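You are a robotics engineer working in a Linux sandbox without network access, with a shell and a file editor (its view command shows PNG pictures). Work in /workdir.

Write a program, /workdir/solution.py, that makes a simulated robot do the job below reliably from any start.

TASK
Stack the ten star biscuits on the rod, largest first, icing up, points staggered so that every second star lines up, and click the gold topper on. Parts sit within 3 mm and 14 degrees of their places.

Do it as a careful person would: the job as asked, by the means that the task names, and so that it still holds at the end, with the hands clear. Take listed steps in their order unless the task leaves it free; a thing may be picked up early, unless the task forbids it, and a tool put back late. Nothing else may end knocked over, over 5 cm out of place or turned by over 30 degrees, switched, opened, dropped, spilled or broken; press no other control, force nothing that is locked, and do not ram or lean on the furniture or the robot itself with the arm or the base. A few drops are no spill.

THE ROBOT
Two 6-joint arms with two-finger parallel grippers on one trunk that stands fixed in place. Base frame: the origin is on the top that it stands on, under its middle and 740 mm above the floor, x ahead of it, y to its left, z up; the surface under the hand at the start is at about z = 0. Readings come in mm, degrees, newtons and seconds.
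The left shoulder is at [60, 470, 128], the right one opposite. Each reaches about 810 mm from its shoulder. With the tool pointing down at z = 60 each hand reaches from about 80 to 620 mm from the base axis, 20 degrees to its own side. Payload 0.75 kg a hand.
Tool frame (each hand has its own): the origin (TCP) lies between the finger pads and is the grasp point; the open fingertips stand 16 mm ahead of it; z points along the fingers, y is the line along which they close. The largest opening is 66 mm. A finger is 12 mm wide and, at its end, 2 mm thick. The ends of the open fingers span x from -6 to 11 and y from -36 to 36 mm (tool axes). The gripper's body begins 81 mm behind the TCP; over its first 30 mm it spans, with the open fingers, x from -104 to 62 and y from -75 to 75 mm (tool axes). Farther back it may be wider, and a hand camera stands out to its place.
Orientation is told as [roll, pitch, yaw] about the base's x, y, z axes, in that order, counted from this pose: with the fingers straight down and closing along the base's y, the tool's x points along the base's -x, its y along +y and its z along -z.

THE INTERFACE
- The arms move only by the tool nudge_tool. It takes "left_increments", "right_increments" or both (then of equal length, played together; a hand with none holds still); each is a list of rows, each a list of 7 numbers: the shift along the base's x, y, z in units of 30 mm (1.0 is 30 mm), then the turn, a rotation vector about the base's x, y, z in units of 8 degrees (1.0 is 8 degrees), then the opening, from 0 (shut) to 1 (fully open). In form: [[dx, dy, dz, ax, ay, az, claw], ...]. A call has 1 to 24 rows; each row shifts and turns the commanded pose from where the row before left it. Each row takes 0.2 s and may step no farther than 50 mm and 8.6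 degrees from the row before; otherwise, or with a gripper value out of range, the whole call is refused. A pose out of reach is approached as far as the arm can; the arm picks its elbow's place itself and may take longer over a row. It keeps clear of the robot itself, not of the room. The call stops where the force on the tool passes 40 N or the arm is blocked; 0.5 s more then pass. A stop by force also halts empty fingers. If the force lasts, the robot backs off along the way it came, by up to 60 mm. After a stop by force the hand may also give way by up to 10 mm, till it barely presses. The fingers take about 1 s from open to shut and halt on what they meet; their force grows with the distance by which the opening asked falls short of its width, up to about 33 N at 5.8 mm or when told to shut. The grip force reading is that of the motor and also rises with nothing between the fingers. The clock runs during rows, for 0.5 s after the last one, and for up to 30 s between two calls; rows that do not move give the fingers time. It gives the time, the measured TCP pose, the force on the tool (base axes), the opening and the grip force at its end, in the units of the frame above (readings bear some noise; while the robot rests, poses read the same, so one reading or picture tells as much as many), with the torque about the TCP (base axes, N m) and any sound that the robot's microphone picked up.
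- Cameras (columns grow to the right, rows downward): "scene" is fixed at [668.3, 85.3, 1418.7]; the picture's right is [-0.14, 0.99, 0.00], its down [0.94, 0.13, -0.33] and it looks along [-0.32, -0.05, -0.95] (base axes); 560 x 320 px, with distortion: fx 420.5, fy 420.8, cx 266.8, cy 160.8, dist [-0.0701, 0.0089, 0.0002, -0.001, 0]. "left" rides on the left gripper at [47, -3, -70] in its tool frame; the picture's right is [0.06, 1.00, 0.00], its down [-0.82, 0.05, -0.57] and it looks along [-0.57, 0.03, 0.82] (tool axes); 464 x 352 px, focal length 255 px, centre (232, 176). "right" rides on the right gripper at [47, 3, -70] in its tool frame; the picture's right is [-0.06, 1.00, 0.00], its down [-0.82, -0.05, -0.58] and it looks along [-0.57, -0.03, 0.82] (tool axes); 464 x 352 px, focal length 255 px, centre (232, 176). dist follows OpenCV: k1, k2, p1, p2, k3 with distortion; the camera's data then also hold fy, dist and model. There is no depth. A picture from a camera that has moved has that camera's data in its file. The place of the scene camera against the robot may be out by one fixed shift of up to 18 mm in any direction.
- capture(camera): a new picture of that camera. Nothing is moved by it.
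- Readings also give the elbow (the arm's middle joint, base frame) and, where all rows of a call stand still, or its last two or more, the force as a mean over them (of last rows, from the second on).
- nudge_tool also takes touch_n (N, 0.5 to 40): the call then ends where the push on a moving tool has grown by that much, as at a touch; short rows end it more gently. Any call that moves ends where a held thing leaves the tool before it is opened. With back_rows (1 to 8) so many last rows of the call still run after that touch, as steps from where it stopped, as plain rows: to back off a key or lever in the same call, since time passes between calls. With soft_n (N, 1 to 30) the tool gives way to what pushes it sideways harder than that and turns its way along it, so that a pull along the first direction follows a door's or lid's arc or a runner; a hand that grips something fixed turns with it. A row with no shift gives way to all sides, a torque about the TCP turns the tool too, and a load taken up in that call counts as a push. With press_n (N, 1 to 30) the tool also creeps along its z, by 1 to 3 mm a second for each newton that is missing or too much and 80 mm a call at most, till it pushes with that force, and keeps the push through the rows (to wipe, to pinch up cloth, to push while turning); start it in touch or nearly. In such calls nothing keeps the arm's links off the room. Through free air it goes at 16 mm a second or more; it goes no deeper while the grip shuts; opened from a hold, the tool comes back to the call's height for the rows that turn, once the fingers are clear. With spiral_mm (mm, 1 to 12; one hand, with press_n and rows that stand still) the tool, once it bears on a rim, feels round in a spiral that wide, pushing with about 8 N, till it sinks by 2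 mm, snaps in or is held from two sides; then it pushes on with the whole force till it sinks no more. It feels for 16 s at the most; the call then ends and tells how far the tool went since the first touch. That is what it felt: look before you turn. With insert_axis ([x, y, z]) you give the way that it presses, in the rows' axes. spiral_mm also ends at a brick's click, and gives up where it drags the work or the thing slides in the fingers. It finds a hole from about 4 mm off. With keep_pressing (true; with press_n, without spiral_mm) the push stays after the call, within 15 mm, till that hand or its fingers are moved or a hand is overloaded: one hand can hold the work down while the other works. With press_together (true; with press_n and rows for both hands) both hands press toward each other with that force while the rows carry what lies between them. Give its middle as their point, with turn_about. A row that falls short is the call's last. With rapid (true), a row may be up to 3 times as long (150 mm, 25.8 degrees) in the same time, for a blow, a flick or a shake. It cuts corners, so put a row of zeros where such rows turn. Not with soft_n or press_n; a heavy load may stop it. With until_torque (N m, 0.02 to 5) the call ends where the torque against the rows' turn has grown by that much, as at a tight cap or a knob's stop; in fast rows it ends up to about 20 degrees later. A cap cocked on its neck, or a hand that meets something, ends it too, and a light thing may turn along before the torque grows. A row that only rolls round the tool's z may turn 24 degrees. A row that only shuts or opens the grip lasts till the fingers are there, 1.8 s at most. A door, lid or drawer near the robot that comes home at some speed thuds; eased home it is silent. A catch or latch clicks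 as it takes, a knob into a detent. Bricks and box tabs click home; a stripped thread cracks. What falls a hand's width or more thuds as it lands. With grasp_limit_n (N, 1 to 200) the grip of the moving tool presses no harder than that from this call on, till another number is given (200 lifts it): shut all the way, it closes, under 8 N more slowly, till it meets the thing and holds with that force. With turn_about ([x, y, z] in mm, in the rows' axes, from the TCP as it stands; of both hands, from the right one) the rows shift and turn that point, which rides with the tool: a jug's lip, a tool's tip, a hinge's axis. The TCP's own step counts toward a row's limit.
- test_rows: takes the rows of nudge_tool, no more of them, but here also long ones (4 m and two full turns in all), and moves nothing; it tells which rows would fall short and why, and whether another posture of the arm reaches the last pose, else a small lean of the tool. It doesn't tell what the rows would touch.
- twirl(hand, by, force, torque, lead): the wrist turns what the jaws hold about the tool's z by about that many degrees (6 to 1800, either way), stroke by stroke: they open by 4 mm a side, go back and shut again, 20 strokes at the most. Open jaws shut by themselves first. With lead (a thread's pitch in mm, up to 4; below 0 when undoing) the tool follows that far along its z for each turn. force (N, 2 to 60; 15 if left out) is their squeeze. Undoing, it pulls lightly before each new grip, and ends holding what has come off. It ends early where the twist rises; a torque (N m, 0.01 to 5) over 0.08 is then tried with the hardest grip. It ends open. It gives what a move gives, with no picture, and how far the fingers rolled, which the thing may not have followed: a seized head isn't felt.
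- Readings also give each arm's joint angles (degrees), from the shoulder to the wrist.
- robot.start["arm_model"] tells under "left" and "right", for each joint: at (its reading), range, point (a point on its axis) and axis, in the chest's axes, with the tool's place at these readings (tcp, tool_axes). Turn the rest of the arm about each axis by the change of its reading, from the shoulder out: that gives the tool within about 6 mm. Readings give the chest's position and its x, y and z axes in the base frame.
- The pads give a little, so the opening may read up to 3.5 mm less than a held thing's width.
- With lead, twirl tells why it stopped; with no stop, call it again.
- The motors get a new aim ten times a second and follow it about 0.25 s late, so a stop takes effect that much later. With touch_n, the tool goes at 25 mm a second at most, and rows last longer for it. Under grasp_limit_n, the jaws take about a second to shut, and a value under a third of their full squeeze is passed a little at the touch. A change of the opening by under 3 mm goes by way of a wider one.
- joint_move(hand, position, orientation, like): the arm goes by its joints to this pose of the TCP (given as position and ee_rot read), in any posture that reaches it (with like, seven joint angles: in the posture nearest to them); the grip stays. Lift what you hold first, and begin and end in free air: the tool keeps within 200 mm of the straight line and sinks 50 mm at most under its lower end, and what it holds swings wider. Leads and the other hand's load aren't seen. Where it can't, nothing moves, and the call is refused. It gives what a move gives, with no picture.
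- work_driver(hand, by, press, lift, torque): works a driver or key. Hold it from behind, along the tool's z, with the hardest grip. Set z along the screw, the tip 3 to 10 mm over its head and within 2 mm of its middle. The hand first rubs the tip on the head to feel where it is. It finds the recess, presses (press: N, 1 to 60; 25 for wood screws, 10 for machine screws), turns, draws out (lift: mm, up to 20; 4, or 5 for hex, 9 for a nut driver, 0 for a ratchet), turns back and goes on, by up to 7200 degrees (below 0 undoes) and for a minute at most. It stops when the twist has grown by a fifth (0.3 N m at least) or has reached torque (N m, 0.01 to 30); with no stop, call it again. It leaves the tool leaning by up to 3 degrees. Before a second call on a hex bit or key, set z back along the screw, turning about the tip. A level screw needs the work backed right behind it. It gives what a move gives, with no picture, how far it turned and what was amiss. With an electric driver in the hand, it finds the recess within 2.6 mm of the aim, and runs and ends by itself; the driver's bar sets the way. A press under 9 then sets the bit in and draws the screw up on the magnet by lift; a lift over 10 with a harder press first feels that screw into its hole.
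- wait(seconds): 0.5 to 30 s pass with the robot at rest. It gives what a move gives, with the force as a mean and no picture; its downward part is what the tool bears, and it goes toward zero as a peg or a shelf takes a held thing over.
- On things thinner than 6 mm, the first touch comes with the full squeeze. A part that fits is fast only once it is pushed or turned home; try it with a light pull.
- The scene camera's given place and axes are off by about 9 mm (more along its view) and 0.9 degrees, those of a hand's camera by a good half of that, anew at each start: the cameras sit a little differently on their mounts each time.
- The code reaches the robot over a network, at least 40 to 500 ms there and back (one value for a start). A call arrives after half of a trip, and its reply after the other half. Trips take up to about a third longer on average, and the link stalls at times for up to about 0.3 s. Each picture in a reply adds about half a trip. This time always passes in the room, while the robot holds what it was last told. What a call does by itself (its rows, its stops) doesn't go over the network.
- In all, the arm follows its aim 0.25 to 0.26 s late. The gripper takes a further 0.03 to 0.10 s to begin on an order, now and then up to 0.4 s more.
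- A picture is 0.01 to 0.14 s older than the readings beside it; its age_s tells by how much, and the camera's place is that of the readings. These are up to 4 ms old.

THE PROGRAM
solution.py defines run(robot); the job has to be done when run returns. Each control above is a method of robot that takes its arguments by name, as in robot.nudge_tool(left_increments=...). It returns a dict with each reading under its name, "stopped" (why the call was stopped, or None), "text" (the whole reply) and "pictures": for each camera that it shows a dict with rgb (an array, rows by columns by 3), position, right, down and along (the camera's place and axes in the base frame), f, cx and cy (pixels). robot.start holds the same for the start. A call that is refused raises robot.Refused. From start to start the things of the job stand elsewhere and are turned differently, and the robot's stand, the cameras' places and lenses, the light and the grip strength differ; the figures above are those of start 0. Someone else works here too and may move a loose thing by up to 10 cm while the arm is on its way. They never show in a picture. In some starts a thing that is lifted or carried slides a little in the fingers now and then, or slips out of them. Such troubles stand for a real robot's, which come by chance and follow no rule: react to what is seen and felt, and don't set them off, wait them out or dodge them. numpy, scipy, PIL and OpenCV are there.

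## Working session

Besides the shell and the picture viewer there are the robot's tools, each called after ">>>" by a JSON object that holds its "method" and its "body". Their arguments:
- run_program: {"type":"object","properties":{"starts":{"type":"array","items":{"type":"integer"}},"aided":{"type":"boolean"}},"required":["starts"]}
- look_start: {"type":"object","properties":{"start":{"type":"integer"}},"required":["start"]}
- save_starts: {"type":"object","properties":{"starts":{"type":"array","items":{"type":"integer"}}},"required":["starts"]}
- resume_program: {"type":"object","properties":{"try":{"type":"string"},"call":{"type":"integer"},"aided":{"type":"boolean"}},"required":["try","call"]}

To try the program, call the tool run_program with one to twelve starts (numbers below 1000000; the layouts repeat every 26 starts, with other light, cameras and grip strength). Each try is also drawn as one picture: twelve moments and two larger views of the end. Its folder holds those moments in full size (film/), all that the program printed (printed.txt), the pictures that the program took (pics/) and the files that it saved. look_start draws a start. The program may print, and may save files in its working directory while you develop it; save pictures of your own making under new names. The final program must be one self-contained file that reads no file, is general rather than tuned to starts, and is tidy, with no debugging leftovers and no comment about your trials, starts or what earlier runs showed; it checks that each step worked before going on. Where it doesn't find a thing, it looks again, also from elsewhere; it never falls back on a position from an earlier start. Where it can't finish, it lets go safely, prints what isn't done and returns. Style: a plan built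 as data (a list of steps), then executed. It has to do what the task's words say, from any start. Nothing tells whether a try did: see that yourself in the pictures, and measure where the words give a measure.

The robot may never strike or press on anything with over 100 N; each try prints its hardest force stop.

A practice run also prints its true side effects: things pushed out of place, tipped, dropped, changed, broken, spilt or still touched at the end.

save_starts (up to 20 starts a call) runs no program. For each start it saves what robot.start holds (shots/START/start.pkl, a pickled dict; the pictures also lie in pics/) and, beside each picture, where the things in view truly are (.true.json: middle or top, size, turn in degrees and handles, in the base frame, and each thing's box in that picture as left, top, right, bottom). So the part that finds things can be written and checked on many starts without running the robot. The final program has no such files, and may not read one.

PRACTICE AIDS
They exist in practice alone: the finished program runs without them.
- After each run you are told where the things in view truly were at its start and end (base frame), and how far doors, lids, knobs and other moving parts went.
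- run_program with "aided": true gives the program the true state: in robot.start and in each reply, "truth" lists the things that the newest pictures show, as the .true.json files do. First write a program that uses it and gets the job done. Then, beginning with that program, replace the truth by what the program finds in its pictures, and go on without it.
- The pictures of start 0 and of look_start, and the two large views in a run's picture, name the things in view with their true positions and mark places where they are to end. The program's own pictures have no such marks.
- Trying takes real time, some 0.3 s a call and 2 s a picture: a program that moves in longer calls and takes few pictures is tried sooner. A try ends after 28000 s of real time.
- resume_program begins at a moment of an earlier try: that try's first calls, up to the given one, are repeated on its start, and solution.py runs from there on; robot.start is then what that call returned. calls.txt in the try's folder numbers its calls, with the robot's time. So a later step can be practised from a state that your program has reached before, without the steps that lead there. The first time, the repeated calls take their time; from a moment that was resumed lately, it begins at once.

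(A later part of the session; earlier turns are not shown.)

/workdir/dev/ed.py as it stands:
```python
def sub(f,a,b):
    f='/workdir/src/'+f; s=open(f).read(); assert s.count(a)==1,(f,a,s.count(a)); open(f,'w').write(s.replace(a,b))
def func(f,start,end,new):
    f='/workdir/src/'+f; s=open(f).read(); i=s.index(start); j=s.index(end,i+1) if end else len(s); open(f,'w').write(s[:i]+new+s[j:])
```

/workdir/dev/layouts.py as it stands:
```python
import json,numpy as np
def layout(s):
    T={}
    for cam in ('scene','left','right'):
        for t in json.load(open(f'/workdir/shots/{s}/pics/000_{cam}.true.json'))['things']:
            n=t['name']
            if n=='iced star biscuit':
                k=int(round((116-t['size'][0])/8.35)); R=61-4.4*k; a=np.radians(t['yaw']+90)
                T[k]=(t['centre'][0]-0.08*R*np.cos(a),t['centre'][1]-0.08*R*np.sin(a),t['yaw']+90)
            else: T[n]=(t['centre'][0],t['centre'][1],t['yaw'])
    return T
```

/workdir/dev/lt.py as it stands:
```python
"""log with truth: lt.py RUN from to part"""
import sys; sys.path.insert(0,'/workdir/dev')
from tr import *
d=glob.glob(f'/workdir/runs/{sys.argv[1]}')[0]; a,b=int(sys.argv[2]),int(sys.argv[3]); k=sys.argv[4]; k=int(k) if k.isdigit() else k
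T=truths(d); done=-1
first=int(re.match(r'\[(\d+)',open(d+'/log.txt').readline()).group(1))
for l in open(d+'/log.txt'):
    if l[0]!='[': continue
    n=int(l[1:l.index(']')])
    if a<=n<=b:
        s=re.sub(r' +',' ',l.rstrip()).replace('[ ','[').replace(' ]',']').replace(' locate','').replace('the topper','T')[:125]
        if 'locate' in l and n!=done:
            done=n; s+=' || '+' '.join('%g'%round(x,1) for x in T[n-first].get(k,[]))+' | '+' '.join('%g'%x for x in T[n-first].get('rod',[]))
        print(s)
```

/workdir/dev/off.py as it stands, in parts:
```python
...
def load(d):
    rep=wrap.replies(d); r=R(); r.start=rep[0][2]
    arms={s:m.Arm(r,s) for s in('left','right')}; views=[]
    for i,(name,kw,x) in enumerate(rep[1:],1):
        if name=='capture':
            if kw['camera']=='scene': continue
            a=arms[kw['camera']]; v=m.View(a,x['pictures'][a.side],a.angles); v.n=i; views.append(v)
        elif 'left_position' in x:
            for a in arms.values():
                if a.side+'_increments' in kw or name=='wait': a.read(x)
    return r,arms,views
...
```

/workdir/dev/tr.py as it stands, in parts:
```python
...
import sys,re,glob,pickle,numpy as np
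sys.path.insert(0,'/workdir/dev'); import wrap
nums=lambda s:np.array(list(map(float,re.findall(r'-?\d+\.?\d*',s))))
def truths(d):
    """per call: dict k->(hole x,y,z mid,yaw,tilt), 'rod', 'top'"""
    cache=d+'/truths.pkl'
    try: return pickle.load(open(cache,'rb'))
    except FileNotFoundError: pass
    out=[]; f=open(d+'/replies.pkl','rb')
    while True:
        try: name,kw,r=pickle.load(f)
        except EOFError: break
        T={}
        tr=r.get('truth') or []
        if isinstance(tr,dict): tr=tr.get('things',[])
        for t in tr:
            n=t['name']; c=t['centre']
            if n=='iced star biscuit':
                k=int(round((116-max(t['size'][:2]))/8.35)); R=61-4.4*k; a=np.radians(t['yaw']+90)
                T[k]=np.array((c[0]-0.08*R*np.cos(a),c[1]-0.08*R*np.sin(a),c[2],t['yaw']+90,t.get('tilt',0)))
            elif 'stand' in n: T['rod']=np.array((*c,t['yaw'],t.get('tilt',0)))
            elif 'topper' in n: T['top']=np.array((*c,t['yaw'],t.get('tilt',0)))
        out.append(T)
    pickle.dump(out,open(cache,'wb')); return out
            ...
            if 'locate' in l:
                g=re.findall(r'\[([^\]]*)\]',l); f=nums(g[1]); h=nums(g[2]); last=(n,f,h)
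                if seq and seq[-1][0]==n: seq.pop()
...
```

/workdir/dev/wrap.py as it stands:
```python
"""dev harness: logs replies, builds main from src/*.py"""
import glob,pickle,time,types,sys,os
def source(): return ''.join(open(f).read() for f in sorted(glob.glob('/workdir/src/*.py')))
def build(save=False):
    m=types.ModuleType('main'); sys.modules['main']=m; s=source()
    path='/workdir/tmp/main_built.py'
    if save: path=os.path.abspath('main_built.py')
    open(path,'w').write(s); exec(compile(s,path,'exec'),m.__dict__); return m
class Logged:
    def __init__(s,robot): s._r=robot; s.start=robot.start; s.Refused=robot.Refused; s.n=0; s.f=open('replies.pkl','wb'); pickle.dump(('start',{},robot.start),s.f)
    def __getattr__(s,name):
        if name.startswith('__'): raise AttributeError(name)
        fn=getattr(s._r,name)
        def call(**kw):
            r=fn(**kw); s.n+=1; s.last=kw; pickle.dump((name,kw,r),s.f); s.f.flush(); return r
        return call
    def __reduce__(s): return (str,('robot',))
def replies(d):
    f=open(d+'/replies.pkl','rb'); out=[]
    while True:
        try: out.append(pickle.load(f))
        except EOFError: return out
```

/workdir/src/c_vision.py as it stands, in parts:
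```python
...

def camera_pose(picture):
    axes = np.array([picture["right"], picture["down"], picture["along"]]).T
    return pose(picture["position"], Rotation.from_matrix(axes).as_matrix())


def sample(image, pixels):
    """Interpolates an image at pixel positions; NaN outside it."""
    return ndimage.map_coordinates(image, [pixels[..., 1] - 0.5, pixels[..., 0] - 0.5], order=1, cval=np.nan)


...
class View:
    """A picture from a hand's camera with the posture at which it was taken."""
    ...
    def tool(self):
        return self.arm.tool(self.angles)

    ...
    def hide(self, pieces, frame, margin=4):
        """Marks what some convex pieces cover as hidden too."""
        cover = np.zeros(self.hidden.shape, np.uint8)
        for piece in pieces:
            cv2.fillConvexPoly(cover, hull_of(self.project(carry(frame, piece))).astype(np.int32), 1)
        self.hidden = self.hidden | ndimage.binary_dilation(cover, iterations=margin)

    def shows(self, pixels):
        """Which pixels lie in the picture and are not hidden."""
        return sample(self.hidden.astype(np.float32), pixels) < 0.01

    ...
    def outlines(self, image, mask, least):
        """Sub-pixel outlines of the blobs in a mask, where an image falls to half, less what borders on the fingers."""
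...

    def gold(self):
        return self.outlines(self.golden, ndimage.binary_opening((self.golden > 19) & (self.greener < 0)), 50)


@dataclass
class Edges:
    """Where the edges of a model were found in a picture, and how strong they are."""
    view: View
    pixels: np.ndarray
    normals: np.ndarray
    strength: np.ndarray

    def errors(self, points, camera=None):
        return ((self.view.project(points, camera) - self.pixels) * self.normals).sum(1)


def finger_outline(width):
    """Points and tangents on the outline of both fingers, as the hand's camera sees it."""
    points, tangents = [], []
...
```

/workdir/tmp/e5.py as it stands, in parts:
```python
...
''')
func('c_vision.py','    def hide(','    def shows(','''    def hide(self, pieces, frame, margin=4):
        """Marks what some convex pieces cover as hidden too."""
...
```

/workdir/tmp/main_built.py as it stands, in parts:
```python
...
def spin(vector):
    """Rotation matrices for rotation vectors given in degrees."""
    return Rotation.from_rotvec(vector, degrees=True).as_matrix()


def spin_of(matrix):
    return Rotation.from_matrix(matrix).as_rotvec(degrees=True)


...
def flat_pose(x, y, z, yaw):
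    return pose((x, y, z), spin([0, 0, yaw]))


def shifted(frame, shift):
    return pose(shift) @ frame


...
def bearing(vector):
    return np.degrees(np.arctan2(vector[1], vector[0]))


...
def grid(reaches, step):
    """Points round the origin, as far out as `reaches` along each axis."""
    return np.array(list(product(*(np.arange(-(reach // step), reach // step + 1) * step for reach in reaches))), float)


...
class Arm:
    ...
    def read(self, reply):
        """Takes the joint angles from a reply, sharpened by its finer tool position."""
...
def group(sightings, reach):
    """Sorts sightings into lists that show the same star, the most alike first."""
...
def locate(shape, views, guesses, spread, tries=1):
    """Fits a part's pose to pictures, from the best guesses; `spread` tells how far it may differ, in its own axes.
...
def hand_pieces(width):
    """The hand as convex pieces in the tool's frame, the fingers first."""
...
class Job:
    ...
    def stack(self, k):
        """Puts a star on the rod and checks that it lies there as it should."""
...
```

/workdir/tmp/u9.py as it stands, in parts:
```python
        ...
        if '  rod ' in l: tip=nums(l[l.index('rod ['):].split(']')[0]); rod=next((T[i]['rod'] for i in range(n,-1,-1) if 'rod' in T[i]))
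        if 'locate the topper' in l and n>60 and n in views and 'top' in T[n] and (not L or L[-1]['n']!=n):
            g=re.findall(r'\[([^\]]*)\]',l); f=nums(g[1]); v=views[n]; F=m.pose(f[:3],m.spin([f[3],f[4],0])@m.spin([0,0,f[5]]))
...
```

```bash
cd /workdir; python dev/tr.py 047_start23 | cut -c1-260; grep -e choose -e ' rod ' -e LINEUP -e PROBE -e TROUBLE runs/047_start23/log.txt | tail -n +8 | cut -c1-110 | head -50
```

```text
047_start23
  79 1 R ok (-2.6 3.0 15.2 p3|-3.0 1.8 16) (-0.1 0.3 -2.7 p3|-0.0 -1.2 -2) (0.3 -0.3 -7.1 p3|-0.0 -1.2 -6)
  126 2 R ok (-2.4 0.1 10.4 p4|-3.1 -0.3 10) (0.1 0.2 -2.6 p4|-0.9 0.1 -2) (0.7 0.4 -5.8 p4|-0.1 0.7 -5)
  168 3 L NO (-1.1 -0.3 20.3 p12|-2.7 -0.6 21) (-0.4 -0.2 -2.5 p12|-1.3 -0.4 -2) (-0.3 -0.3 -2.8 p10|-1.3 -0.3 -2) (-0.0 -0.3 -3.1 p6|-1.3 -0.4 -3)
  179 3 L NO (-2.3 -0.5 10.2 p5|-2.7 -0.6 11) (-1.0 -0.0 -2.0 p5|-2.1 0.2 -2) (0.0 -0.4 -3.4 p1|-1.3 -0.4 -6)
  190 3 L NO (0.2 1.5 11.1 p1|-0.9 1.8 11) (1.4 0.1 -2.9 p1|0.1 -0.2 -2) (1.5 0.1 -2.0 p-3|0.1 -0.1 -2)
  202 3 L NO (0.2 -1.2 12.6 p-4|-0.5 -1.0 14) (-0.1 -0.5 -3.1 p-12|-1.3 -0.3 -3)
  244 3 L NO (-4.2 0.6 9.7 p2|-5.7 0.4 8) (-0.3 1.3 -0.8 p-0|-1.5 1.1 -2) (-0.1 0.9 -1.3 p-5|-1.5 1.1 -3)
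  255 3 L NO (-3.6 0.5 10.0 p-5|-4.3 0.5 9) (-1.9 -0.1 -0.6 p-15|-3.5 0.0 -2)
  297 3 L NO (1.1 0.1 9.4 p6|0.1 -0.2 9) (2.8 -0.3 0.2 p4|2.3 -0.5 -1) (3.0 -0.6 0.7 p-2|0.7 0.7 -1)
  312 3 L NO (-3.0 -1.1 13.9 p-3|-3.3 -1.4 14) (-0.9 -1.1 -0.8 p-5|-1.9 -1.2 -2) (-0.7 -0.9 -1.5 p-11|-1.8 -1.1 -3)
[114]   rod [ 252.76 -109.02  151.28] share [1. 1.]
[116]   rod [ 257.04 -103.43  153.  ] share [0.47]
[116] LINEUP [ 252.79 -109.04  151.28] 0
[126] PROBE star 2 right True
[139] choose star 3 left [598.2   34.71   0.     0.     0.   -11.85] lean 36 cost 2.2
[155]   rod [ 253.91 -111.4   151.13] share [1.   0.93]
[157]   rod [ 251.51 -107.08  150.36] share [0.88]
[157] LINEUP [ 254.3  -111.12  151.13] 0
[168] PROBE star 3 left False
[171]   rod [ 257.24 -114.86  153.  ] share [0.67]
[171] LINEUP [ 254.39 -111.06  151.13] 1
[179] PROBE star 3 left False
[182]   rod [ 256.79 -114.64  153.  ] share [0.6]
[182] LINEUP [ 254.32 -111.1   151.13] 2
[190] PROBE star 3 left False
[193]   rod [ 257.28 -115.15  153.  ] share [0.67]
[193] LINEUP [ 254.29 -111.13  151.13] 3
[202] PROBE star 3 left False
[203] TROUBLE star 3 does not go onto the rod
[207] choose star 3 left [340.   0.   0.   0.   0. -60.] lean 30 cost 1.4
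[214] TROUBLE star 3 has to be gripped anew
[216] choose star 3 left [340.18   0.86  -0.58   0.     0.   -59.52] lean 30 cost 1.4
[231]   rod [ 254.3  -111.28  149.76] share [0.89 0.97]
[233]   rod [ 256.48 -114.17  153.  ] share [0.53]
[233] LINEUP [ 254.33 -111.26  149.76] 4
[244] PROBE star 3 left False
[247]   rod [ 256.53 -114.19  153.  ] share [0.47]
[247] LINEUP [ 254.37 -111.23  149.76] 5
[255] PROBE star 3 left False
[256] TROUBLE star 3 does not go onto the rod
[260] choose star 3 left [340.   0.   0.   0.   0. -60.] lean 30 cost 1.4
[267] TROUBLE star 3 has to be gripped anew
[269] choose star 3 left [337.92   1.33  -1.29   0.     0.   -60.1 ] lean 30 cost 1.4
[283]   rod [ 254.41 -111.37  149.77] share [0.89 0.97]
[285]   rod [ 257.56 -115.21  153.  ] share [0.53]
[285] LINEUP [ 254.54 -111.27  149.77] 6
[297] PROBE star 3 left False
[300]   rod [ 256.17 -113.25  153.  ] share [0.4]
[300] LINEUP [ 254.54 -111.27  149.77] 7
[312] PROBE star 3 left False
[313] TROUBLE star 3 does not go onto the rod
```

```bash
cd /workdir; python dev/lt.py 047_start23 140 203 2 | sed 's/in hand/H/; s/ w [0-9.]*//; s/err//; s/star 3//' | cut -c1-170
```

```text
[142]  [597.1 34. -1.4 0.2 -0.1 -12.2] 1.00 H [10.3 -5.6 -60.3 -0.9 10.8 -0.5] || 596.8 29.9 6 132 0 | 253 -112 77 106 0
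[143] glide z=41.6  [0.3 -0.1 0.2 -0.1 -0.3 0.1] F [4.3 -4.7 4.3]
[144]  [597. 33.6 -1.7 0.3 -0.1 -12.2] 1.00 H [5.1 1.2 -45.8 1. 13.1 -0.2] || 596.8 29.9 6 132 0 | 253 -112 77 106 0
[145] plunge -4.5  [0.3 1.1 3.9 -0.3 -0.7 0.3] F [-3.8 2.8 3.3]
[146] centre  [1.1 -0.5 4.1 -0.5 -1. -0.] q [45. 54. 48. -25. 47. 48.]
[147] plunge 3.0  [-2.6 1.6 -8.3 0.2 0. 0.1] F [-14.3 14.9 0.1]
[148] glide z=20.6  [-1.8 1. -2.3 0.3 0.2 0.1] F [-12.7 10.8 1.2]
[148] plunge 0.0  [-1.9 1. -0.8 0.3 0.2 0.1] F [-12.7 10.8 1.2]
[149] grip 0.0 -> 57.4 24.1
[150] glide z=64.9  [1.8 -2. 2.6 0. 0. -0.3] F [-0.8 1.1 -8.7]
[151]  [598.6 30.9 47.8 -0.1 -0.3 -13.4] 0.57 H [13.8 -0.4 -23. -0.1 11.5 -0.8] || 599.7 26.8 56 131 0 | 253 -112 77 106 0
[151]  [598.8 31. 47.7 -0.1 -0.4 -13.3] 0.61 H [13.9 -0.3 -23.1 -0.1 11.5 -0.7]
[153]  [222.3 -171.8 174.1 0.6 0.2 -53.7] 0.98 H [15.6 -0.1 -24.2 0.3 11.6 -0.2] || 220 -171.2 183 90 1 | 253 -112 77 106 0
[155]  [313.5 -81.4 188.2 -2.3 0.4 -54.5] 0.98 H [15.6 -0.1 -24.3 0.4 11.7 -0.1] || 311.9 -81.2 196 89 3 | 253 -112 77 106 0
[155] rod [253.91 -111.4 151.13] share [1. 0.93]
[156] glide z=186.3  [-0. -0. 5.3 -0.1 -0.7 0.] F [-3.3 18.8 -6.1]
[157]  [253.4 -110.4 171.4 -2. -0.5 -54.5] 0.98 H [15.5 -0.1 -24.3 0.3 11.8 -0.2] || 250.9 -110.2 180 89 2 | 253 -112 77 106 0
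[157] rod [251.51 -107.08 150.36] share [0.88]
[157] LINEUP [254.3 -111.12 151.13] 0
[158] plunge -5.5  [0.7 -0.1 8.5 -0.1 -1.1 0.3] F [1.7 -4.4 6.9]
[160] centre  [-0.4 0.7 7.3 -0.1 -0.8 0.6] q [77. 25. 72. -16. 49. 33.]
[161] plunge -1.0  [-0.4 0.4 2.9 0.1 -0.5 0.5] F [2.2 -1. 3.7]
[162] centre  [-0.1 0.1 2.9 0.3 -0.6 0.3] q [77. 25. 72. -16. 48. 33.]
[163] plunge 2.5  [0.1 -0.2 -2.5 0.4 -0.2 0.2] F [0.7 0.7 3.2]
[164]  [253.9 -110.9 148.6 0.2 -0.3 -54.2] 0.98 H [15.4 -0.1 -24.3 0.3 11.9 -0.2] || 251.9 -111.2 157 89 0 | 253 -112 77 106 0
[165] plunge 4.5  [0.1 -0.3 -3.6 0.5 -0.2 0.3] F [1.9 -6.4 7.2]
[166]  [253.9 -111.1 148.3 -1.4 -1.5 -54.2] 0.98 H [15.7 -0.1 -23.5 0.2 10. -0.3] || 252 -111.2 157 90 2 | 253 -112 77 106 0
[167] plunge 6.5  [-0.2 -0.3 -5.5 0.6 0. -0.1] F [-0.4 1.9 3.3]
[168]  [254. -111.3 148. -4.2 -3.8 -54.5] 1.00 H [16.5 -0.1 -22.1 0.3 6.1 -0.2] || 251.9 -111.2 156 89 5 | 253 -112 77 106 0
[168] PROBE  left False
[169] glide z=178.2  [-1.6 -1.9 -2.7 0.1 0.3 -0.3] F [-0.6 1.2 -9.5]
[170] glide z=185.8  [-0.1 -0.6 -5. 0.3 0.5 0.2] F [-4.9 19.9 -7.1]
[171]  [252.7 -109.5 161.3 -1.5 -0.8 -54.2] 1.00 H [16.7 -0.1 -21.7 0.3 5.3 -0.1] || 250.9 -110.2 170 89 2 | 253 -112 77 106 0
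[171] rod [257.24 -114.86 153.] share [0.67]
[171] LINEUP [254.39 -111.06 151.13] 1
[172] plunge -5.5  [0.5 -0.9 1.3 0. -0.9 0.2] F [-1.3 6. 0.4]
[174] centre  [0.6 0.4 0.9 -0.1 -0.8 0.2] q [76. 29. 64. -11. 57. 28.]
[174] plunge -1.0  [0.6 0.4 0.9 -0.1 -0.8 0.2] F [1.7 -8.6 4.7]
[175] centre  [0.2 0. 0.6 -0.1 -0.7 0.2] q [76. 29. 64. -11. 58. 28.]
[176] plunge 2.5  [0.7 -0. -2.3 -0.1 -0.6 0.2] F [-0.3 -0.6 6.]
[177]  [253.8 -110.3 149.1 -1. -0.6 -54.2] 0.98 H [16.7 -0.1 -21.5 0.3 4.7 -0.1] || 251.9 -110.2 157 89 1 | 253 -112 77 106 0
[178] plunge 4.5  [1.2 -0.3 -5. -0.1 -0.5 0.2] F [-2. 5.3 1.9]
[179]  [254.1 -111.3 147.7 -3.6 -2.5 -54.3] 1.00 H [17.3 -0.1 -20.3 0.3 1.4 -0.1] || 251.9 -111.2 153 89 4 | 253 -112 77 106 0
[179] PROBE  left False
[180] glide z=178.1  [-0.9 -0.3 -0.8 -0.1 0.2 -0.1] F [-1.4 2. -9.1]
[181] glide z=185.5  [-0.2 1.2 -3.9 0.1 0.4 0.2] F [-5.8 21.8 -7.5]
[182]  [255.7 -110.4 162.2 -1. -0.4 -54.2] 0.98 H [17.3 -0.1 -20.2 0.4 1.3 -0.1] || 253.9 -110.2 170 89 1 | 253 -112 77 106 0
[182] rod [256.79 -114.64 153.] share [0.6]
[182] LINEUP [254.32 -111.1 151.13] 2
[183] plunge -5.5  [-0. 1.4 3.7 -0. -0.4 0.3] F [-4.3 12.5 -2.8]
[186] centre  [0.1 -0.4 2.2 -0.3 -0.2 0.2] q [75. 33. 56. -8. 66. 25.]
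[187] plunge -1.0  [0.5 0. -2.9 -0.1 0.2 0.2] F [-4.5 14.7 -2.5]
[187] centre  [0.5 0. -2.9 -0.1 0.2 0.2] q [75. 33. 56. -8. 66. 25.]
[187] plunge 2.5  [0.5 0. -2.9 -0.1 0.2 0.2] F [-4.5 14.7 -2.5]
[188]  [255.2 -112.2 148.2 0.2 0.3 -54.2] 0.93 H [17.2 -0. -20.2 0.4 1.4 -0.] || 252.9 -112.2 157 89 1 | 253 -112 77 106 0
[189] plunge 4.5  [0.2 0.1 -4. -0. 0.4 0.2] F [-4.8 17.4 -1.]
[190]  [255.3 -112.2 149.1 -3.5 -2.3 -54.1] 0.91 H [17.5 0. -18.2 0.2 -3.4 0.] || 253 -112.2 157 90 4 | 253 -112 77 106 0
[190] PROBE  left False
[191] glide z=179.1  [0.3 -0.1 -5.5 0.2 0.3 0.1] F [-6.8 22.4 -7.6]
[192] glide z=184.8  [1.3 -0. -2.3 0.3 0.2 -0.1] F [-7.6 23.6 -9.3]
[193]  [253.4 -112. 163.7 -1.1 -0.5 -54.5] 0.93 H [17.5 0. -18.1 0.2 -3.5 0.] || 251.9 -112.2 173 89 1 | 253 -112 77 106 0
[193] rod [257.28 -115.15 153.] share [0.67]
[193] LINEUP [254.29 -111.13 151.13] 3
[194] plunge -5.5  [1.2 0.2 -2.2 0. 0.2 -0.] F [-6.1 20.6 -6.2]
[196] centre  [0.2 -0.6 0.1 -0.1 0.4 -0.3] q [74. 38. 46. -6. 75. 23.]
[196] plunge -1.0  [0.2 -0.6 0.1 -0.1 0.4 -0.3] F [-1.5 8. -3.2]
[200] centre  [0.3 -0. -0.9 -0.1 0.5 -0.2] q [74. 38. 46. -6. 75. 23.]
[201] plunge 2.5  [-0.2 0.8 -6.7 0.2 1.3 -0.2] F [-4.2 15.2 -1.7]
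[202]  [253.8 -111.3 148. -6.1 -4.6 -54.3] 1.00 H [17.6 0.2 -14.5 0.2 -12.4 0.3] || 252 -111.2 156 90 7 | 253 -112 77 106 0
[202] PROBE  left False
[203] glide z=175.9  [-0.4 0.3 -8.3 0.1 0.5 0.1] F [-7.7 26. -9.2]
[203] TROUBLE  does not go onto the rod
```

```bash
cd /workdir; sed -n 40,70p dev/tr.py; python dev/tr.py 045 047 > tmp/probes.txt; grep -c . tmp/probes.txt; grep ' NO ' tmp/probes.txt | grep -v -e top -e the | cut -c1-200 | head -60
```

```text
                for n,f,h in [pre]+seq:
                    c,s=np.cos(np.radians(f[5])),np.sin(np.radians(f[5])); e=f[:3]-tip
                    t=''
                    rod=next((T[i]['rod'] for i in range(n,-1,-1) if 'rod' in T[i]))
                    if k in T[n]:
                        q=T[n][k][:3]-rod[:3]-[0,0,76+(23 if k=='top' else 6)]; t='|%.1f %.1f %.0f'%(c*q[0]+s*q[1],-s*q[0]+c*q[1],q[2])
                    o.append('(%.1f %.1f %.1f p%.0f%s)'%(c*e[0]+s*e[1],-s*e[0]+c*e[1],e[2],h[4],t))
                print(' ',n,name.replace('star ','').replace('the topper','T').replace('right','R').replace('left','L').replace('True','ok').replace('False','NO'),*o)
306
  344 7 L NO (-1.8 0.6 18.3 p-7|-2.3 -0.0 19) (-0.3 -0.6 -2.5 p-12|-1.8 -1.4 -2)
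  355 7 L NO (-2.5 -1.5 11.4 p-12|-3.2 -1.8 12) (-1.0 -0.1 -2.4 p-15|-1.4 -0.5 -2)
  372 7 L NO (-0.7 -0.1 9.7 p-15|-1.4 -0.5 10) (1.4 -0.3 -2.2 p-16|0.9 -0.5 -2) (1.4 -0.1 -2.2 p-16|0.9 -0.5 -2) (1.3 -0.1 -2.4 p-16|0.9 -0.5 -2)
  388 9 L NO (-1.1 1.2 14.7 p-7|0.9 1.1 14) (-0.1 -0.2 -1.8 p-7|2.2 -0.4 -2) (0.2 -0.2 -1.2 p-11|0.8 -0.2 -2)
  430 10 R NO (-2.5 0.5 15.7 p-7|-1.4 -0.1 14) (0.2 -0.0 -0.8 p-7|0.8 -0.3 -2) (0.0 -0.1 -0.9 p-7|0.8 -0.3 -2)
  376 8 R NO (-2.8 -1.7 18.4 p-9|-1.2 -2.7 18) (0.5 -0.7 -0.6 p-9|1.1 -0.6 -1) (0.4 0.3 -1.5 p-9|0.7 0.3 -2) (-0.3 -0.2 -1.6 p-10|1.1 -0.6 -7)
  484 10 R NO (-0.8 2.4 11.9 p-7|0.6 2.1 10) (-0.5 -0.5 -0.7 p-7|0.1 -0.8 -2) (-0.7 -0.4 -0.5 p-9|0.1 -0.8 -2)
  97 1 R NO (-0.1 2.9 14.2 p3|0.1 2.2 15) (-0.2 -0.9 -3.1 p3|0.3 -0.9 -2) (0.1 -0.8 -3.1 p3|0.3 -0.9 -2) (0.8 -0.5 -2.5 p0|-0.7 -0.7 -2)
  163 2 L NO (0.1 0.3 15.5 p6|-0.3 -0.0 16) (-0.6 -0.0 -2.5 p6|-0.3 -0.0 -2) (-0.6 -0.0 -2.7 p3|-0.3 -0.0 -2)
  172 2 L NO (-2.7 -3.0 14.8 p1|-2.0 -3.7 15) (-1.7 -0.1 -1.7 p-2|-2.4 -0.6 -1)
  186 2 L NO (-0.4 0.5 13.4 p-2|-0.3 -0.0 14) (1.6 -0.1 -1.7 p-2|2.7 -0.7 -1) (1.9 -0.0 -1.7 p-2|1.7 -0.4 -1) (3.5 -0.1 -0.8 p-7|2.7 -0.7 0)
  199 2 L NO (1.2 -0.0 10.7 p-8|0.5 -1.2 11) (0.4 -1.2 -1.1 p-10|-0.5 -1.0 -1) (0.3 -0.5 -2.0 p-14|-0.5 -1.0 -2)
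  330 5 L NO (-0.1 -0.9 25.7 p-0|-1.4 -0.5 27) (0.5 -1.0 -2.9 p-0|0.0 -0.5 -2) (0.7 -0.8 -3.2 p-0|0.0 -0.5 -2) (1.1 -0.7 -3.3 p-0|0.0 -0.5 -2) (1.8 -1.3 -2.2 p-11|0.1 -0.5 -2)
  418 7 L NO (0.0 1.8 16.3 p-0|-0.9 1.2 17) (-0.6 -0.0 -1.5 p-0|-1.0 -0.2 -1) (-0.5 0.1 -2.8 p-2|-1.0 -0.2 -2) (0.2 0.4 -4.0 p-12|-1.0 -0.2 -4)
  432 7 L NO (-3.1 1.4 8.3 p-12|-3.0 0.6 9) (-0.5 -0.6 -2.2 p-12|-0.3 -0.9 -2) (0.0 -0.3 -2.6 p-15|-0.3 -0.9 -2)
  450 7 L NO (1.1 0.1 16.6 p-15|0.5 -0.2 17) (1.5 0.3 -2.0 p-15|1.9 -0.3 -2) (1.6 0.1 -2.1 p-16|1.9 -0.3 -2) (1.4 0.1 -2.2 p-16|1.8 -0.3 -2)
  563 10 R NO (-2.3 0.8 14.8 p-6|-0.4 0.2 13) (0.5 0.1 0.2 p-11|0.9 -0.3 -1)
  608 T L NO (1.9 1.6 16.2 p-9|-0.7 1.2 16) (-1.3 0.6 -1.4 p-4|-1.0 0.3 -2)
  619 T L NO (-1.4 0.7 16.6 p-9|-5.1 0.3 17) (-2.9 -0.7 -0.6 p-4|-4.1 0.1 -1)
  627 T L NO (2.3 -0.9 13.8 p-9|-1.2 -0.7 14) (-0.1 -0.1 -2.9 p-4|-1.0 0.3 -3)
  638 T L NO (0.7 -3.1 15.1 p-9|-2.9 -3.4 15) (-1.4 -1.5 -1.1 p-4|-2.4 -1.4 -1)
  649 T L NO (0.8 -0.1 13.2 p-9|-2.2 -0.4 13) (-2.0 1.4 -0.7 p-5|-3.9 1.0 -1)
  661 T L NO (-2.8 0.2 15.4 p-9|-6.3 -0.4 16) (-3.5 0.8 -0.1 p-5|-4.8 1.3 0)
  679 T L NO (1.9 0.8 17.9 p-8|0.0 0.0 19) (0.5 -0.5 -2.1 p-5|1.0 -0.3 -1)
  690 T L NO (3.3 1.3 13.7 p-9|-0.7 1.2 15) (-0.2 1.1 -2.3 p-5|-0.7 1.2 -1)
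  702 T L NO (-3.3 -1.4 16.8 p-9|-6.6 -1.3 18) (-3.4 -1.1 -1.4 p-4|-4.4 -0.9 0)
  711 T L NO (-1.4 1.5 14.6 p-9|-4.8 1.3 16) (-2.9 1.0 -1.5 p-5|-3.9 1.0 0)
  723 T L NO (2.2 -0.1 14.2 p-9|-1.2 -0.7 16) (0.1 -1.5 -2.5 p-5|-1.5 -1.7 -1)
  736 T L NO (4.3 -2.4 15.3 p-9|0.5 -2.2 17) (1.4 0.4 -2.2 p-5|0.3 1.0 -1)
  757 T L NO (-5.9 3.1 16.0 p-7|-7.5 3.0 17) (-3.2 -0.2 0.1 p-5|-3.2 -0.2 0) (-4.8 0.2 0.3 p-4|-4.1 0.1 0)
  768 T L NO (1.1 0.4 16.8 p-10|-3.2 -0.2 17) (-2.0 0.1 -1.6 p-4|-3.2 -0.2 -1)
  778 T L NO (-0.3 4.0 13.7 p-9|-3.1 3.9 14) (-1.9 1.3 -1.2 p-4|-2.6 1.7 -1)
  794 T L NO (-1.7 0.7 12.1 p-8|-4.1 0.1 12) (-1.8 -2.2 -0.8 p-4|-2.7 -2.4 -1)
  807 T L NO (-2.9 0.1 13.9 p-8|-6.3 -0.4 14) (-4.7 1.1 -0.3 p-5|-5.8 1.6 0)
  820 T L NO (-2.2 -2.8 14.0 p-9|-5.9 -2.6 14) (-4.3 -2.4 -0.5 p-4|-4.9 -2.8 0)
  836 T L NO (1.4 -1.4 16.0 p-9|-0.5 -1.9 17) (1.1 -1.2 -2.0 p-5|1.7 -1.5 -1)
  847 T L NO (2.3 1.1 15.9 p-9|-0.7 1.2 17) (0.8 1.2 -1.8 p-5|0.3 1.0 -1)
  856 T L NO (-1.8 1.4 15.1 p-10|-4.8 1.3 16) (-2.7 2.5 -1.2 p-5|-3.4 3.0 0)
  864 T L NO (0.8 -0.6 17.0 p-9|-2.5 -1.4 18) (-1.1 -2.3 -1.6 p-5|-1.8 -2.6 -1)
  876 T L NO (1.5 0.2 16.1 p-9|-2.2 -0.4 17) (0.3 0.4 -1.4 p-5|-1.0 0.3 0)
  890 T L NO (-0.1 -0.3 14.1 p-9|-3.2 -0.2 15) (-2.4 -1.1 -1.7 p-4|-3.4 -1.1 -1)
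  909 T L NO (-5.6 0.7 16.9 p-7|-6.3 -0.4 17) (-5.4 -1.3 0.7 p-4|-4.4 -0.9 0)
  922 T L NO (-3.8 0.0 15.9 p-9|-7.3 -0.2 16) (-6.5 0.7 0.0 p-5|-8.0 1.0 0)
  936 T L NO (3.2 1.9 10.3 p-10|0.5 1.9 11) (1.6 -0.0 -0.9 p-5|1.0 -0.3 -1)
  944 T L NO (3.1 1.5 13.6 p-9|0.3 1.0 14) (0.5 1.8 -0.4 p-5|-0.5 2.2 0)
  955 T L NO (-0.8 -2.9 15.2 p-9|-3.9 -3.1 15) (-3.9 -2.7 0.1 p-4|-4.9 -2.8 0)
  965 T L NO (4.2 1.4 17.2 p-9|0.3 1.0 17) (2.6 1.1 -0.2 p-6|1.2 0.7 0)
  985 T L NO (-0.1 0.4 16.9 p-9|-1.2 -0.7 17) (-1.0 -0.7 -1.9 p-4|-0.3 -1.0 -2)
  995 T L NO (-5.5 0.1 13.4 p-7|-7.5 -1.1 14) (-1.1 0.1 -2.3 p-4|-2.2 -0.5 -3)
  1003 T L NO (3.5 -3.0 14.0 p-9|0.2 -3.2 14) (1.2 -1.4 -0.6 p-5|-0.3 -1.0 -1)
  1014 T L NO (-0.6 1.2 16.9 p-10|-3.9 1.0 17) (-3.0 2.6 0.1 p-5|-3.4 3.0 0)
  1027 T L NO (0.4 -4.0 14.2 p-9|-2.2 -4.6 14) (-1.6 -3.2 0.3 p-5|-3.0 -3.4 0)
  1036 T L NO (-3.1 -2.7 16.6 p-9|-6.1 -3.6 17) (-5.3 -2.6 0.1 p-5|-5.8 -2.6 0)
  1060 T L NO (-4.6 1.7 16.0 p-7|-4.8 1.3 17) (-4.0 2.9 -0.4 p-5|-3.3 3.0 0) (-3.9 2.9 -0.5 p-5|-3.3 3.0 0)
  1073 T L NO (4.4 0.5 16.7 p-9|1.2 0.7 18) (1.6 -0.9 -1.9 p-5|0.7 -1.2 -1)
  1090 T L NO (-0.7 -0.9 15.6 p-9|-3.4 -1.2 17) (-2.0 0.8 -1.7 p-4|-2.9 0.8 -1)
  1104 T L NO (-1.3 -0.9 14.7 p-9|-4.4 -0.9 15) (-3.8 -1.1 -1.0 p-4|-4.4 -0.9 0)
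  1116 T L NO (2.9 5.7 16.9 p-9|0.3 5.1 18) (0.3 3.2 -0.6 p-5|-0.2 3.2 0)
  1125 T L NO (3.0 -0.7 11.8 p-9|-0.3 -1.0 13) (-0.5 -0.0 -2.8 p-4|-1.0 0.3 -2)
  211 4 R NO (-0.8 1.1 15.4 p-0|-1.6 0.4 15) (-1.3 -0.1 -2.0 p-3|-1.2 -0.5 -2)
```

```bash
cd /workdir; cat > tmp/p1.py <<'E'
import re,numpy as np,cv2
from collections import Counter
rows=[];run=None
for l in open('tmp/probes.txt'):
    if not l.startswith(' '): run=l.strip(); continue
    w=l.split()
    if w[1]=='T': continue
    g=re.findall(r'\(([^)]*)\)',l)
    e=[float(x) for x in g[1].split('|')[0].split()[:3]]; t=[float(x) for x in g[1].split('|')[1].split()] if '|' in g[1] else [np.nan]*3
    p0=float(re.search(r'p(-?\d+)',g[0]).group(1))
    rows.append((run,int(w[1]),w[2],w[3]=='ok',*e,*t,p0))
c=Counter((r[0],r[1]) for r in rows); print(Counter(c.values()))
A=np.array([r[3:] for r in rows],float); k=np.array([r[1] for r in rows])
im=np.full((600,1200,3),255,np.uint8)
for j,(ix,iy) in enumerate(((1,2),(4,5))):
    for r in (1,2): cv2.circle(im,(300+600*j,300),r*100,(200,200,200))
    for a in A:
        if np.isfinite(a[ix]): cv2.circle(im,(int(300+600*j+a[ix]*100+np.random.randn()*3),int(300-a[iy]*100+np.random.randn()*3)),4,(0,160,0) if a[0] else (0,0,255),-1)
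cv2.imwrite('tmp/a.png',im)
d=A[:,1:3]-A[:,4:6]; print('est-truth',np.nanmean(d,0),np.nanstd(d,0))
for kk in range(1,11): s=k==kk; print(kk,s.sum(),A[s,0].mean().round(2),np.nanmean(d[s],0).round(2),np.nanstd(d[s],0).round(2))
E
python tmp/p1.py
```

```text
Counter({1: 153, 2: 16, 4: 2, 5: 1, 3: 1, 8: 1})
est-truth [-0.22822967  0.015311  ] [0.80620632 0.53602741]
1 21 0.9 [-0.26  0.1 ] [0.5  0.64]
2 24 0.75 [-0.08 -0.15] [0.72 0.5 ]
3 27 0.63 [0.52 0.12] [0.79 0.42]
4 19 0.89 [-0.15 -0.03] [0.48 0.61]
5 19 0.89 [0.04 0.12] [0.59 0.55]
6 17 1.0 [-0.41 -0.11] [0.55 0.35]
7 23 0.74 [0.1  0.31] [0.76 0.54]
8 20 0.85 [-0.82 -0.2 ] [0.74 0.45]
9 19 0.89 [-0.71 -0.09] [0.84 0.44]
10 20 0.85 [-0.9   0.01] [0.59 0.57]
```

View /workdir/tmp/a.png

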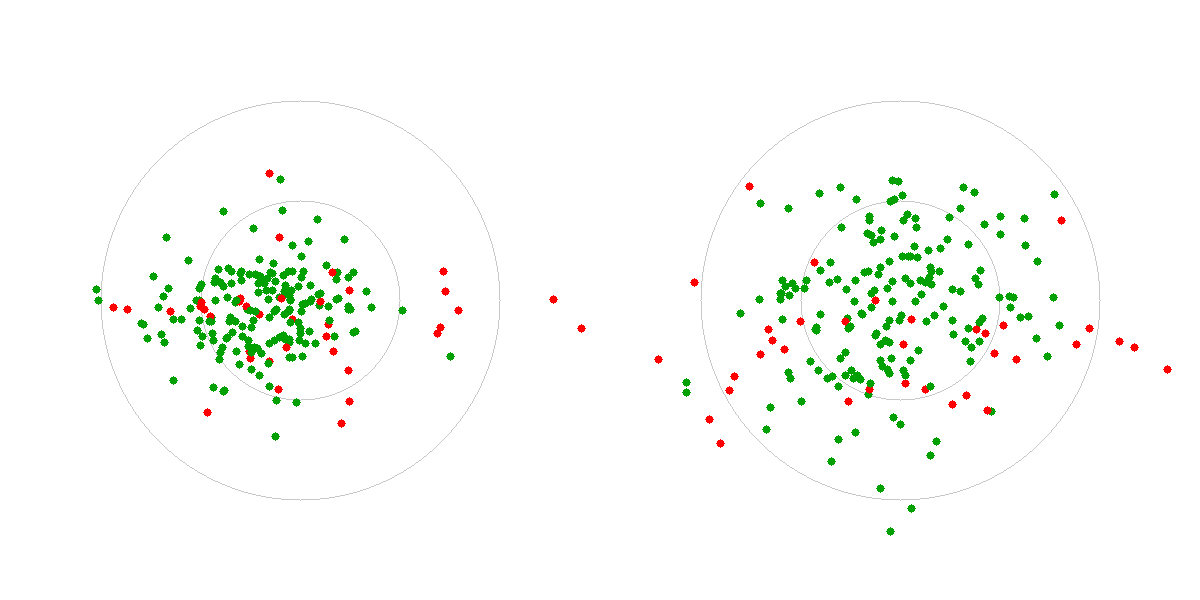

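```bash
cd /workdir; cat > tmp/tb.py <<'E'
"""collect topper-stage data: per run, per fetch: aim views, witness views (picture, angles of both arms, truth)"""
import sys,re; sys.path.insert(0,'/workdir/dev')
from off import *
from tr import truths,nums
out=[]
for s in (2,3,16,18,19,20,22,24,25):
    d=f'runs/047_start{s}'; n0,job=pickle.load(open(d+'/ck11.pkl','rb')); T=truths(d); L=open(d+'/log.txt').read().split('=== step 11')[1].splitlines()
    loc={}; rods={}
    for l in L:
        if not l.startswith('['): continue
        n=int(l[1:l.index(']')])
        if 'locate the topper' in l: loc[n]=nums(re.findall(r'\[([^\]]*)\]',l)[1])
        if ' rod [' in l: rods[n]=nums(l.split('rod')[1])
    f=open(d+'/replies.pkl','rb'); i=-1; caps=[]; arms={a.side:a for a in job.arms}
    while True:
        try: name,kw,r=pickle.load(f)
        except EOFError: break
        i+=1
        if i<n0-1: continue
        if name=='capture':
            if i in loc or i in rods: caps.append(dict(n=i,side=kw['camera'],pic=r['pictures'][kw['camera']],state={k:(a.angles.copy(),a.width) for k,a in arms.items()},T=T[i],loc=loc.get(i),rod=rods.get(i)))
        else:
            for a in job.arms: a.read(r)
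    job.robot=None
    for a in job.arms: a.robot=None; a.reply=None
    out.append((s,job,caps))
pickle.dump(out,open('tmp/tb.pkl','wb'))
for s,job,caps in out: print(s,' '.join(f"{c['n']}{c['side'][0]}{'R' if c['rod'] is not None else ''}{'' if c['loc'] is not None else '-'}" for c in caps))
E
python tmp/tb.py
```

```text
2 461l 463l 468l 470l 472lR 475rR- 477r 485r 488r 498r 500r 502r 504r 507r 512r 514r 516r 518r 521r 533r 536r 555r 557r 559r 561r 564r 572r 575r 577r 580l 582lR 585rR- 587r 592r 594r 595r 597r 599r 601r 605r
3 454r 456r 461r 463r 465rR 468lR- 470l 478l 481l 483l 486r 488rR 507r 510r 512rR 515lR- 517l 528l 529l 532l 535l 538l 541l 544l 548l 550l 552l 555r 557rR 560lR- 562l 569l 572l 578l 579l 581l 583l 585l 587l 590l 594l 596l 598l 600l 602l
16 517l 519l 524l 526l 528lR 531rR- 533r 539r 541r 542r 544r 547r 549r 553r 556r 558r 562r 564r 566rR 569lR- 571l 577l 580l 587l 588l 590l 592l 594l 598l
18 476l 478l 483l 486l 488lR 539l 542l 544lR 547rR- 549r 556r 558r 560r 561r 563r 565r 567r 571r
19 477l 479l 484l 486l 488lR 539l 542l 544lR 595l 598l 600lR 651l 654l 656lR 707l 710l 712lR 715rR- 717r 726r 728r 730r 731r 733r 735r 737r 741r
20 463r 465r 469r 471r 473rR 476lR- 478l 486l 489l 498l 500l 501l 503l 505l 507l 511l
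22 476l 478l 483l 485l 487lR 490rR- 492r 497r 498r 500r 502r 504r 508r
24 454l 456l 461l 463l 465lR 468rR- 470r 476r 478r 479r 481r 483r 485r 489r 492r 494r 498r 500r 502rR 505lR- 507l 513l 516l 525l 528l 536l 539l 544l 547l 555l 558l 563l 566l 568l 571r 573rR 576lR- 578l 594l 595l 598l 600l 602l 606l
25 456l 458l 463l 466l 468lR 471l 473l 475lR 478l 480l 482lR 485l 487l 489lR 492l 494l 496lR
```

```bash
cd /workdir; python - <<'E'
import sys; sys.path.insert(0,'dev')
from ed import *
func('c_vision.py','    def gold(self):','@dataclass','''    def gold(self):
        mask = ndimage.binary_opening((self.golden > np.minimum(19, 4 + 0.1 * self.rgb[..., 0])) & (self.greener < 0))
        return [(self.halfway(outline, self.golden), area) for outline, area in self.outlines(self.golden, mask, 50)]

    def halfway(self, pixels, image):
        """Moves a blob's outline to where the light is halfway between that on its two sides."""
        slopes = np.array([sample(slope, pixels) for slope in np.gradient(cv2.GaussianBlur(image, (0, 0), 1))[::-1]]).T
        outward = -slopes / (np.linalg.norm(slopes, axis=1)[:, None] + 1e-9)
        spots = pixels[:, None] + outward[:, None] * np.arange(-1.5, 3.6, 0.25)[:, None]
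        light = np.stack([sample(self.rgb[..., colour] ** GAMMA, spots) for colour in range(3)], -1)
        change = light - light[:, :1]
        shares = (change * change[:, -1:]).sum(-1) / ((change[:, -1:] ** 2).sum(-1) + 1e-9)
        within = np.clip((0.7 - np.maximum.accumulate(shares, axis=1)) / 0.4, 0, 1).sum(1)
        moved = pixels + outward * (0.25 * within[:, None] - 1.625)
        return moved[np.isfinite(within) & self.shows(np.nan_to_num(spots[:, -3]))]


''')
sub('c_vision.py','''def camera_pose(picture):''','''GAMMA = 2.2


def camera_pose(picture):''')
E
cat > tmp/tc.py <<'E'
import sys,re; sys.path.insert(0,'/workdir/dev')
from off import *
D=pickle.load(open('tmp/tb.pkl','rb'))
def setup(job,c):
    for a in job.arms: a.angles,a.width=c['state'][a.side]
    a=next(a for a in job.arms if a.side==c['side']); return a,m.View(a,c['pic'],a.angles)
def brief(F): return np.r_[F[:3,3],m.spin_of(F[:3,:3]@m.spin([0,0,-m.bearing(F[:3,0])]))[:2],m.bearing(F[:3,0])]
if __name__=='__main__':
  # released toppers: free fit incl. blur, for several gammas
  for gamma in (0,1.0,1.6,2.2):
    m.GAMMA=gamma; hw=m.View.halfway
    if not gamma: m.View.halfway=lambda s,p,i:p
    print('gamma',gamma)
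    for s,job,caps in D:
        for c in caps:
            if (s,c['n']) not in ((2,605),(16,553),(16,598),(18,571),(19,741),(20,511),(22,508),(24,489),(24,606),(3,541),(3,470),(2,461),(3,454),(19,477)): continue
            a,v=setup(job,c); l=c['loc']; g=m.flat_pose(*l[:3],l[5])
            if s==3 and c['n']>460: v.hide([f[:8] for f in m.hand_pieces(9.4)[:2]],a.mate.tool(),1)
            F,sh=m.locate(job.topper,[v],[m.shifted(g,x) for x in m.grid((6,6,6),3)],[3,.5,3,.2,8,3])
            o=np.vstack([o for o,_ in v.gold()]); e=job.topper.errors(v,o,np.linalg.inv(v.camera)@F)[0]; e=e[np.abs(e)<2.5]
            print(' ',s,c['n'],'sh %.2f n %d med %.2f mad %.2f'%(sh,len(e),np.median(e),np.median(np.abs(e-np.median(e)))),brief(F)[3:5].round(1),c['T']['top'][4])
    m.View.halfway=hw
E
python tmp/tc.py
```

```text
gamma 0
  2 461 sh 1.00 n 218 med -0.00 mad 0.15 [-0.3  1.2] 0.0
  2 605 sh 1.00 n 162 med 0.03 mad 0.20 [0.3 0.1] 0.0
  3 454 sh 0.93 n 186 med -0.09 mad 0.34 [-0.3 -0.3] 0.0
  3 470 sh 0.68 n 64 med -0.05 mad 0.20 [-0.8  0.2] 2.0
  3 541 sh 0.88 n 65 med -0.03 mad 0.21 [ 3.1 -1.7] 0.0
  16 553 sh 0.89 n 209 med -0.01 mad 0.40 [0.7 0.8] 0.0
  16 598 sh 0.81 n 205 med -0.18 mad 0.35 [ 1.4 -0.5] 0.0
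  18 571 sh 0.97 n 198 med 0.22 mad 0.24 [-0.5  0.1] 0.0
  19 477 sh 0.92 n 195 med -0.02 mad 0.17 [ 0.2 -0.1] 0.0
  19 741 sh 1.00 n 184 med 0.12 mad 0.27 [-0.  0.] 0.0
  20 511 sh 0.97 n 184 med 0.12 mad 0.46 [-0.4  0.3] 0.0
  22 508 sh 0.89 n 176 med 0.16 mad 0.20 [-0.4  0. ] 0.0
  24 489 sh 1.00 n 180 med 0.20 mad 0.25 [-0.8 -0.1] 0.0
  24 606 sh 1.00 n 194 med 0.11 mad 0.26 [ 1.4 -0.3] 0.0
gamma 1.0
  2 461 sh 1.00 n 218 med 0.00 mad 0.12 [-0.2  0.4] 0.0
  2 605 sh 1.00 n 162 med -0.03 mad 0.22 [ 0.5 -0. ] 0.0
  3 454 sh 1.00 n 186 med -0.03 mad 0.13 [0.3 0.3] 0.0
  3 470 sh 0.88 n 73 med -0.11 mad 0.17 [-0.9  0.2] 2.0
  3 541 sh 0.94 n 65 med 0.01 mad 0.16 [ 0. -0.] 0.0
  16 553 sh 0.83 n 201 med 0.07 mad 0.24 [0.5 0.1] 0.0
  16 598 sh 0.94 n 200 med -0.25 mad 0.35 [ 0.6 -0.5] 0.0
  18 571 sh 0.94 n 198 med 0.26 mad 0.17 [0.2 0.1] 0.0
  19 477 sh 0.93 n 194 med 0.01 mad 0.14 [-0.   0.2] 0.0
  19 741 sh 0.92 n 180 med 0.12 mad 0.20 [0.8 0.3] 0.0
  20 511 sh 0.98 n 183 med 0.19 mad 0.20 [-0.8  0.3] 0.0
  22 508 sh 0.94 n 176 med 0.12 mad 0.22 [1.5 0.4] 0.0
  24 489 sh 1.00 n 180 med 0.28 mad 0.17 [0.5 0.2] 0.0
  24 606 sh 0.97 n 194 med 0.06 mad 0.25 [ 0.3 -0.5] 0.0
gamma 1.6
  2 461 sh 1.00 n 218 med 0.02 mad 0.13 [-0.2  0.4] 0.0
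  2 605 sh 1.00 n 162 med -0.00 mad 0.21 [ 0.3 -0.1] 0.0
  3 454 sh 1.00 n 186 med 0.04 mad 0.11 [0.3 0.4] 0.0
  3 470 sh 0.98 n 73 med -0.13 mad 0.14 [-0.8  0.1] 2.0
  3 541 sh 0.92 n 65 med 0.07 mad 0.15 [-1.   0.6] 0.0
  16 553 sh 0.87 n 201 med 0.13 mad 0.27 [ 0.3 -0.1] 0.0
  16 598 sh 0.95 n 200 med -0.19 mad 0.35 [ 0.4 -0.5] 0.0
  18 571 sh 0.94 n 198 med 0.32 mad 0.20 [0.2 0.1] 0.0
  19 477 sh 0.93 n 192 med 0.04 mad 0.15 [-0.1  0.3] 0.0
  19 741 sh 0.95 n 181 med 0.20 mad 0.27 [0.6 0.1] 0.0
  20 511 sh 0.98 n 182 med 0.22 mad 0.25 [-0.9  0.3] 0.0
  22 508 sh 0.94 n 175 med 0.17 mad 0.19 [-0.1  0. ] 0.0
  24 489 sh 1.00 n 180 med 0.34 mad 0.21 [0.7 0.2] 0.0
  24 606 sh 0.97 n 194 med 0.09 mad 0.33 [-0.  -0.4] 0.0
gamma 2.2
  2 461 sh 0.98 n 218 med 0.03 mad 0.15 [-0.2  0.4] 0.0
  2 605 sh 1.00 n 162 med 0.07 mad 0.24 [-0.2 -0.2] 0.0
  3 454 sh 1.00 n 186 med 0.02 mad 0.19 [0.2 0.4] 0.0
  3 470 sh 0.98 n 73 med -0.08 mad 0.10 [-0.8  0.1] 2.0
  3 541 sh 0.86 n 65 med 0.10 mad 0.15 [-1.9  1.1] 0.0
  16 553 sh 0.86 n 201 med 0.20 mad 0.31 [-0.  -0.3] 0.0
  16 598 sh 0.91 n 202 med -0.10 mad 0.35 [ 0.2 -0.4] 0.0
  18 571 sh 0.91 n 198 med 0.41 mad 0.26 [-0.3  0.1] 0.0
  19 477 sh 0.92 n 190 med 0.05 mad 0.17 [-0.5  0.4] 0.0
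  19 741 sh 0.97 n 182 med 0.18 mad 0.30 [0.5 0. ] 0.0
  20 511 sh 0.98 n 182 med 0.28 mad 0.29 [-0.9  0.4] 0.0
  22 508 sh 0.94 n 175 med 0.21 mad 0.20 [-0.5 -0.1] 0.0
  24 489 sh 0.98 n 180 med 0.35 mad 0.26 [0.9 0.2] 0.0
  24 606 sh 0.97 n 194 med 0.13 mad 0.36 [-0.3 -0.3] 0.0
```

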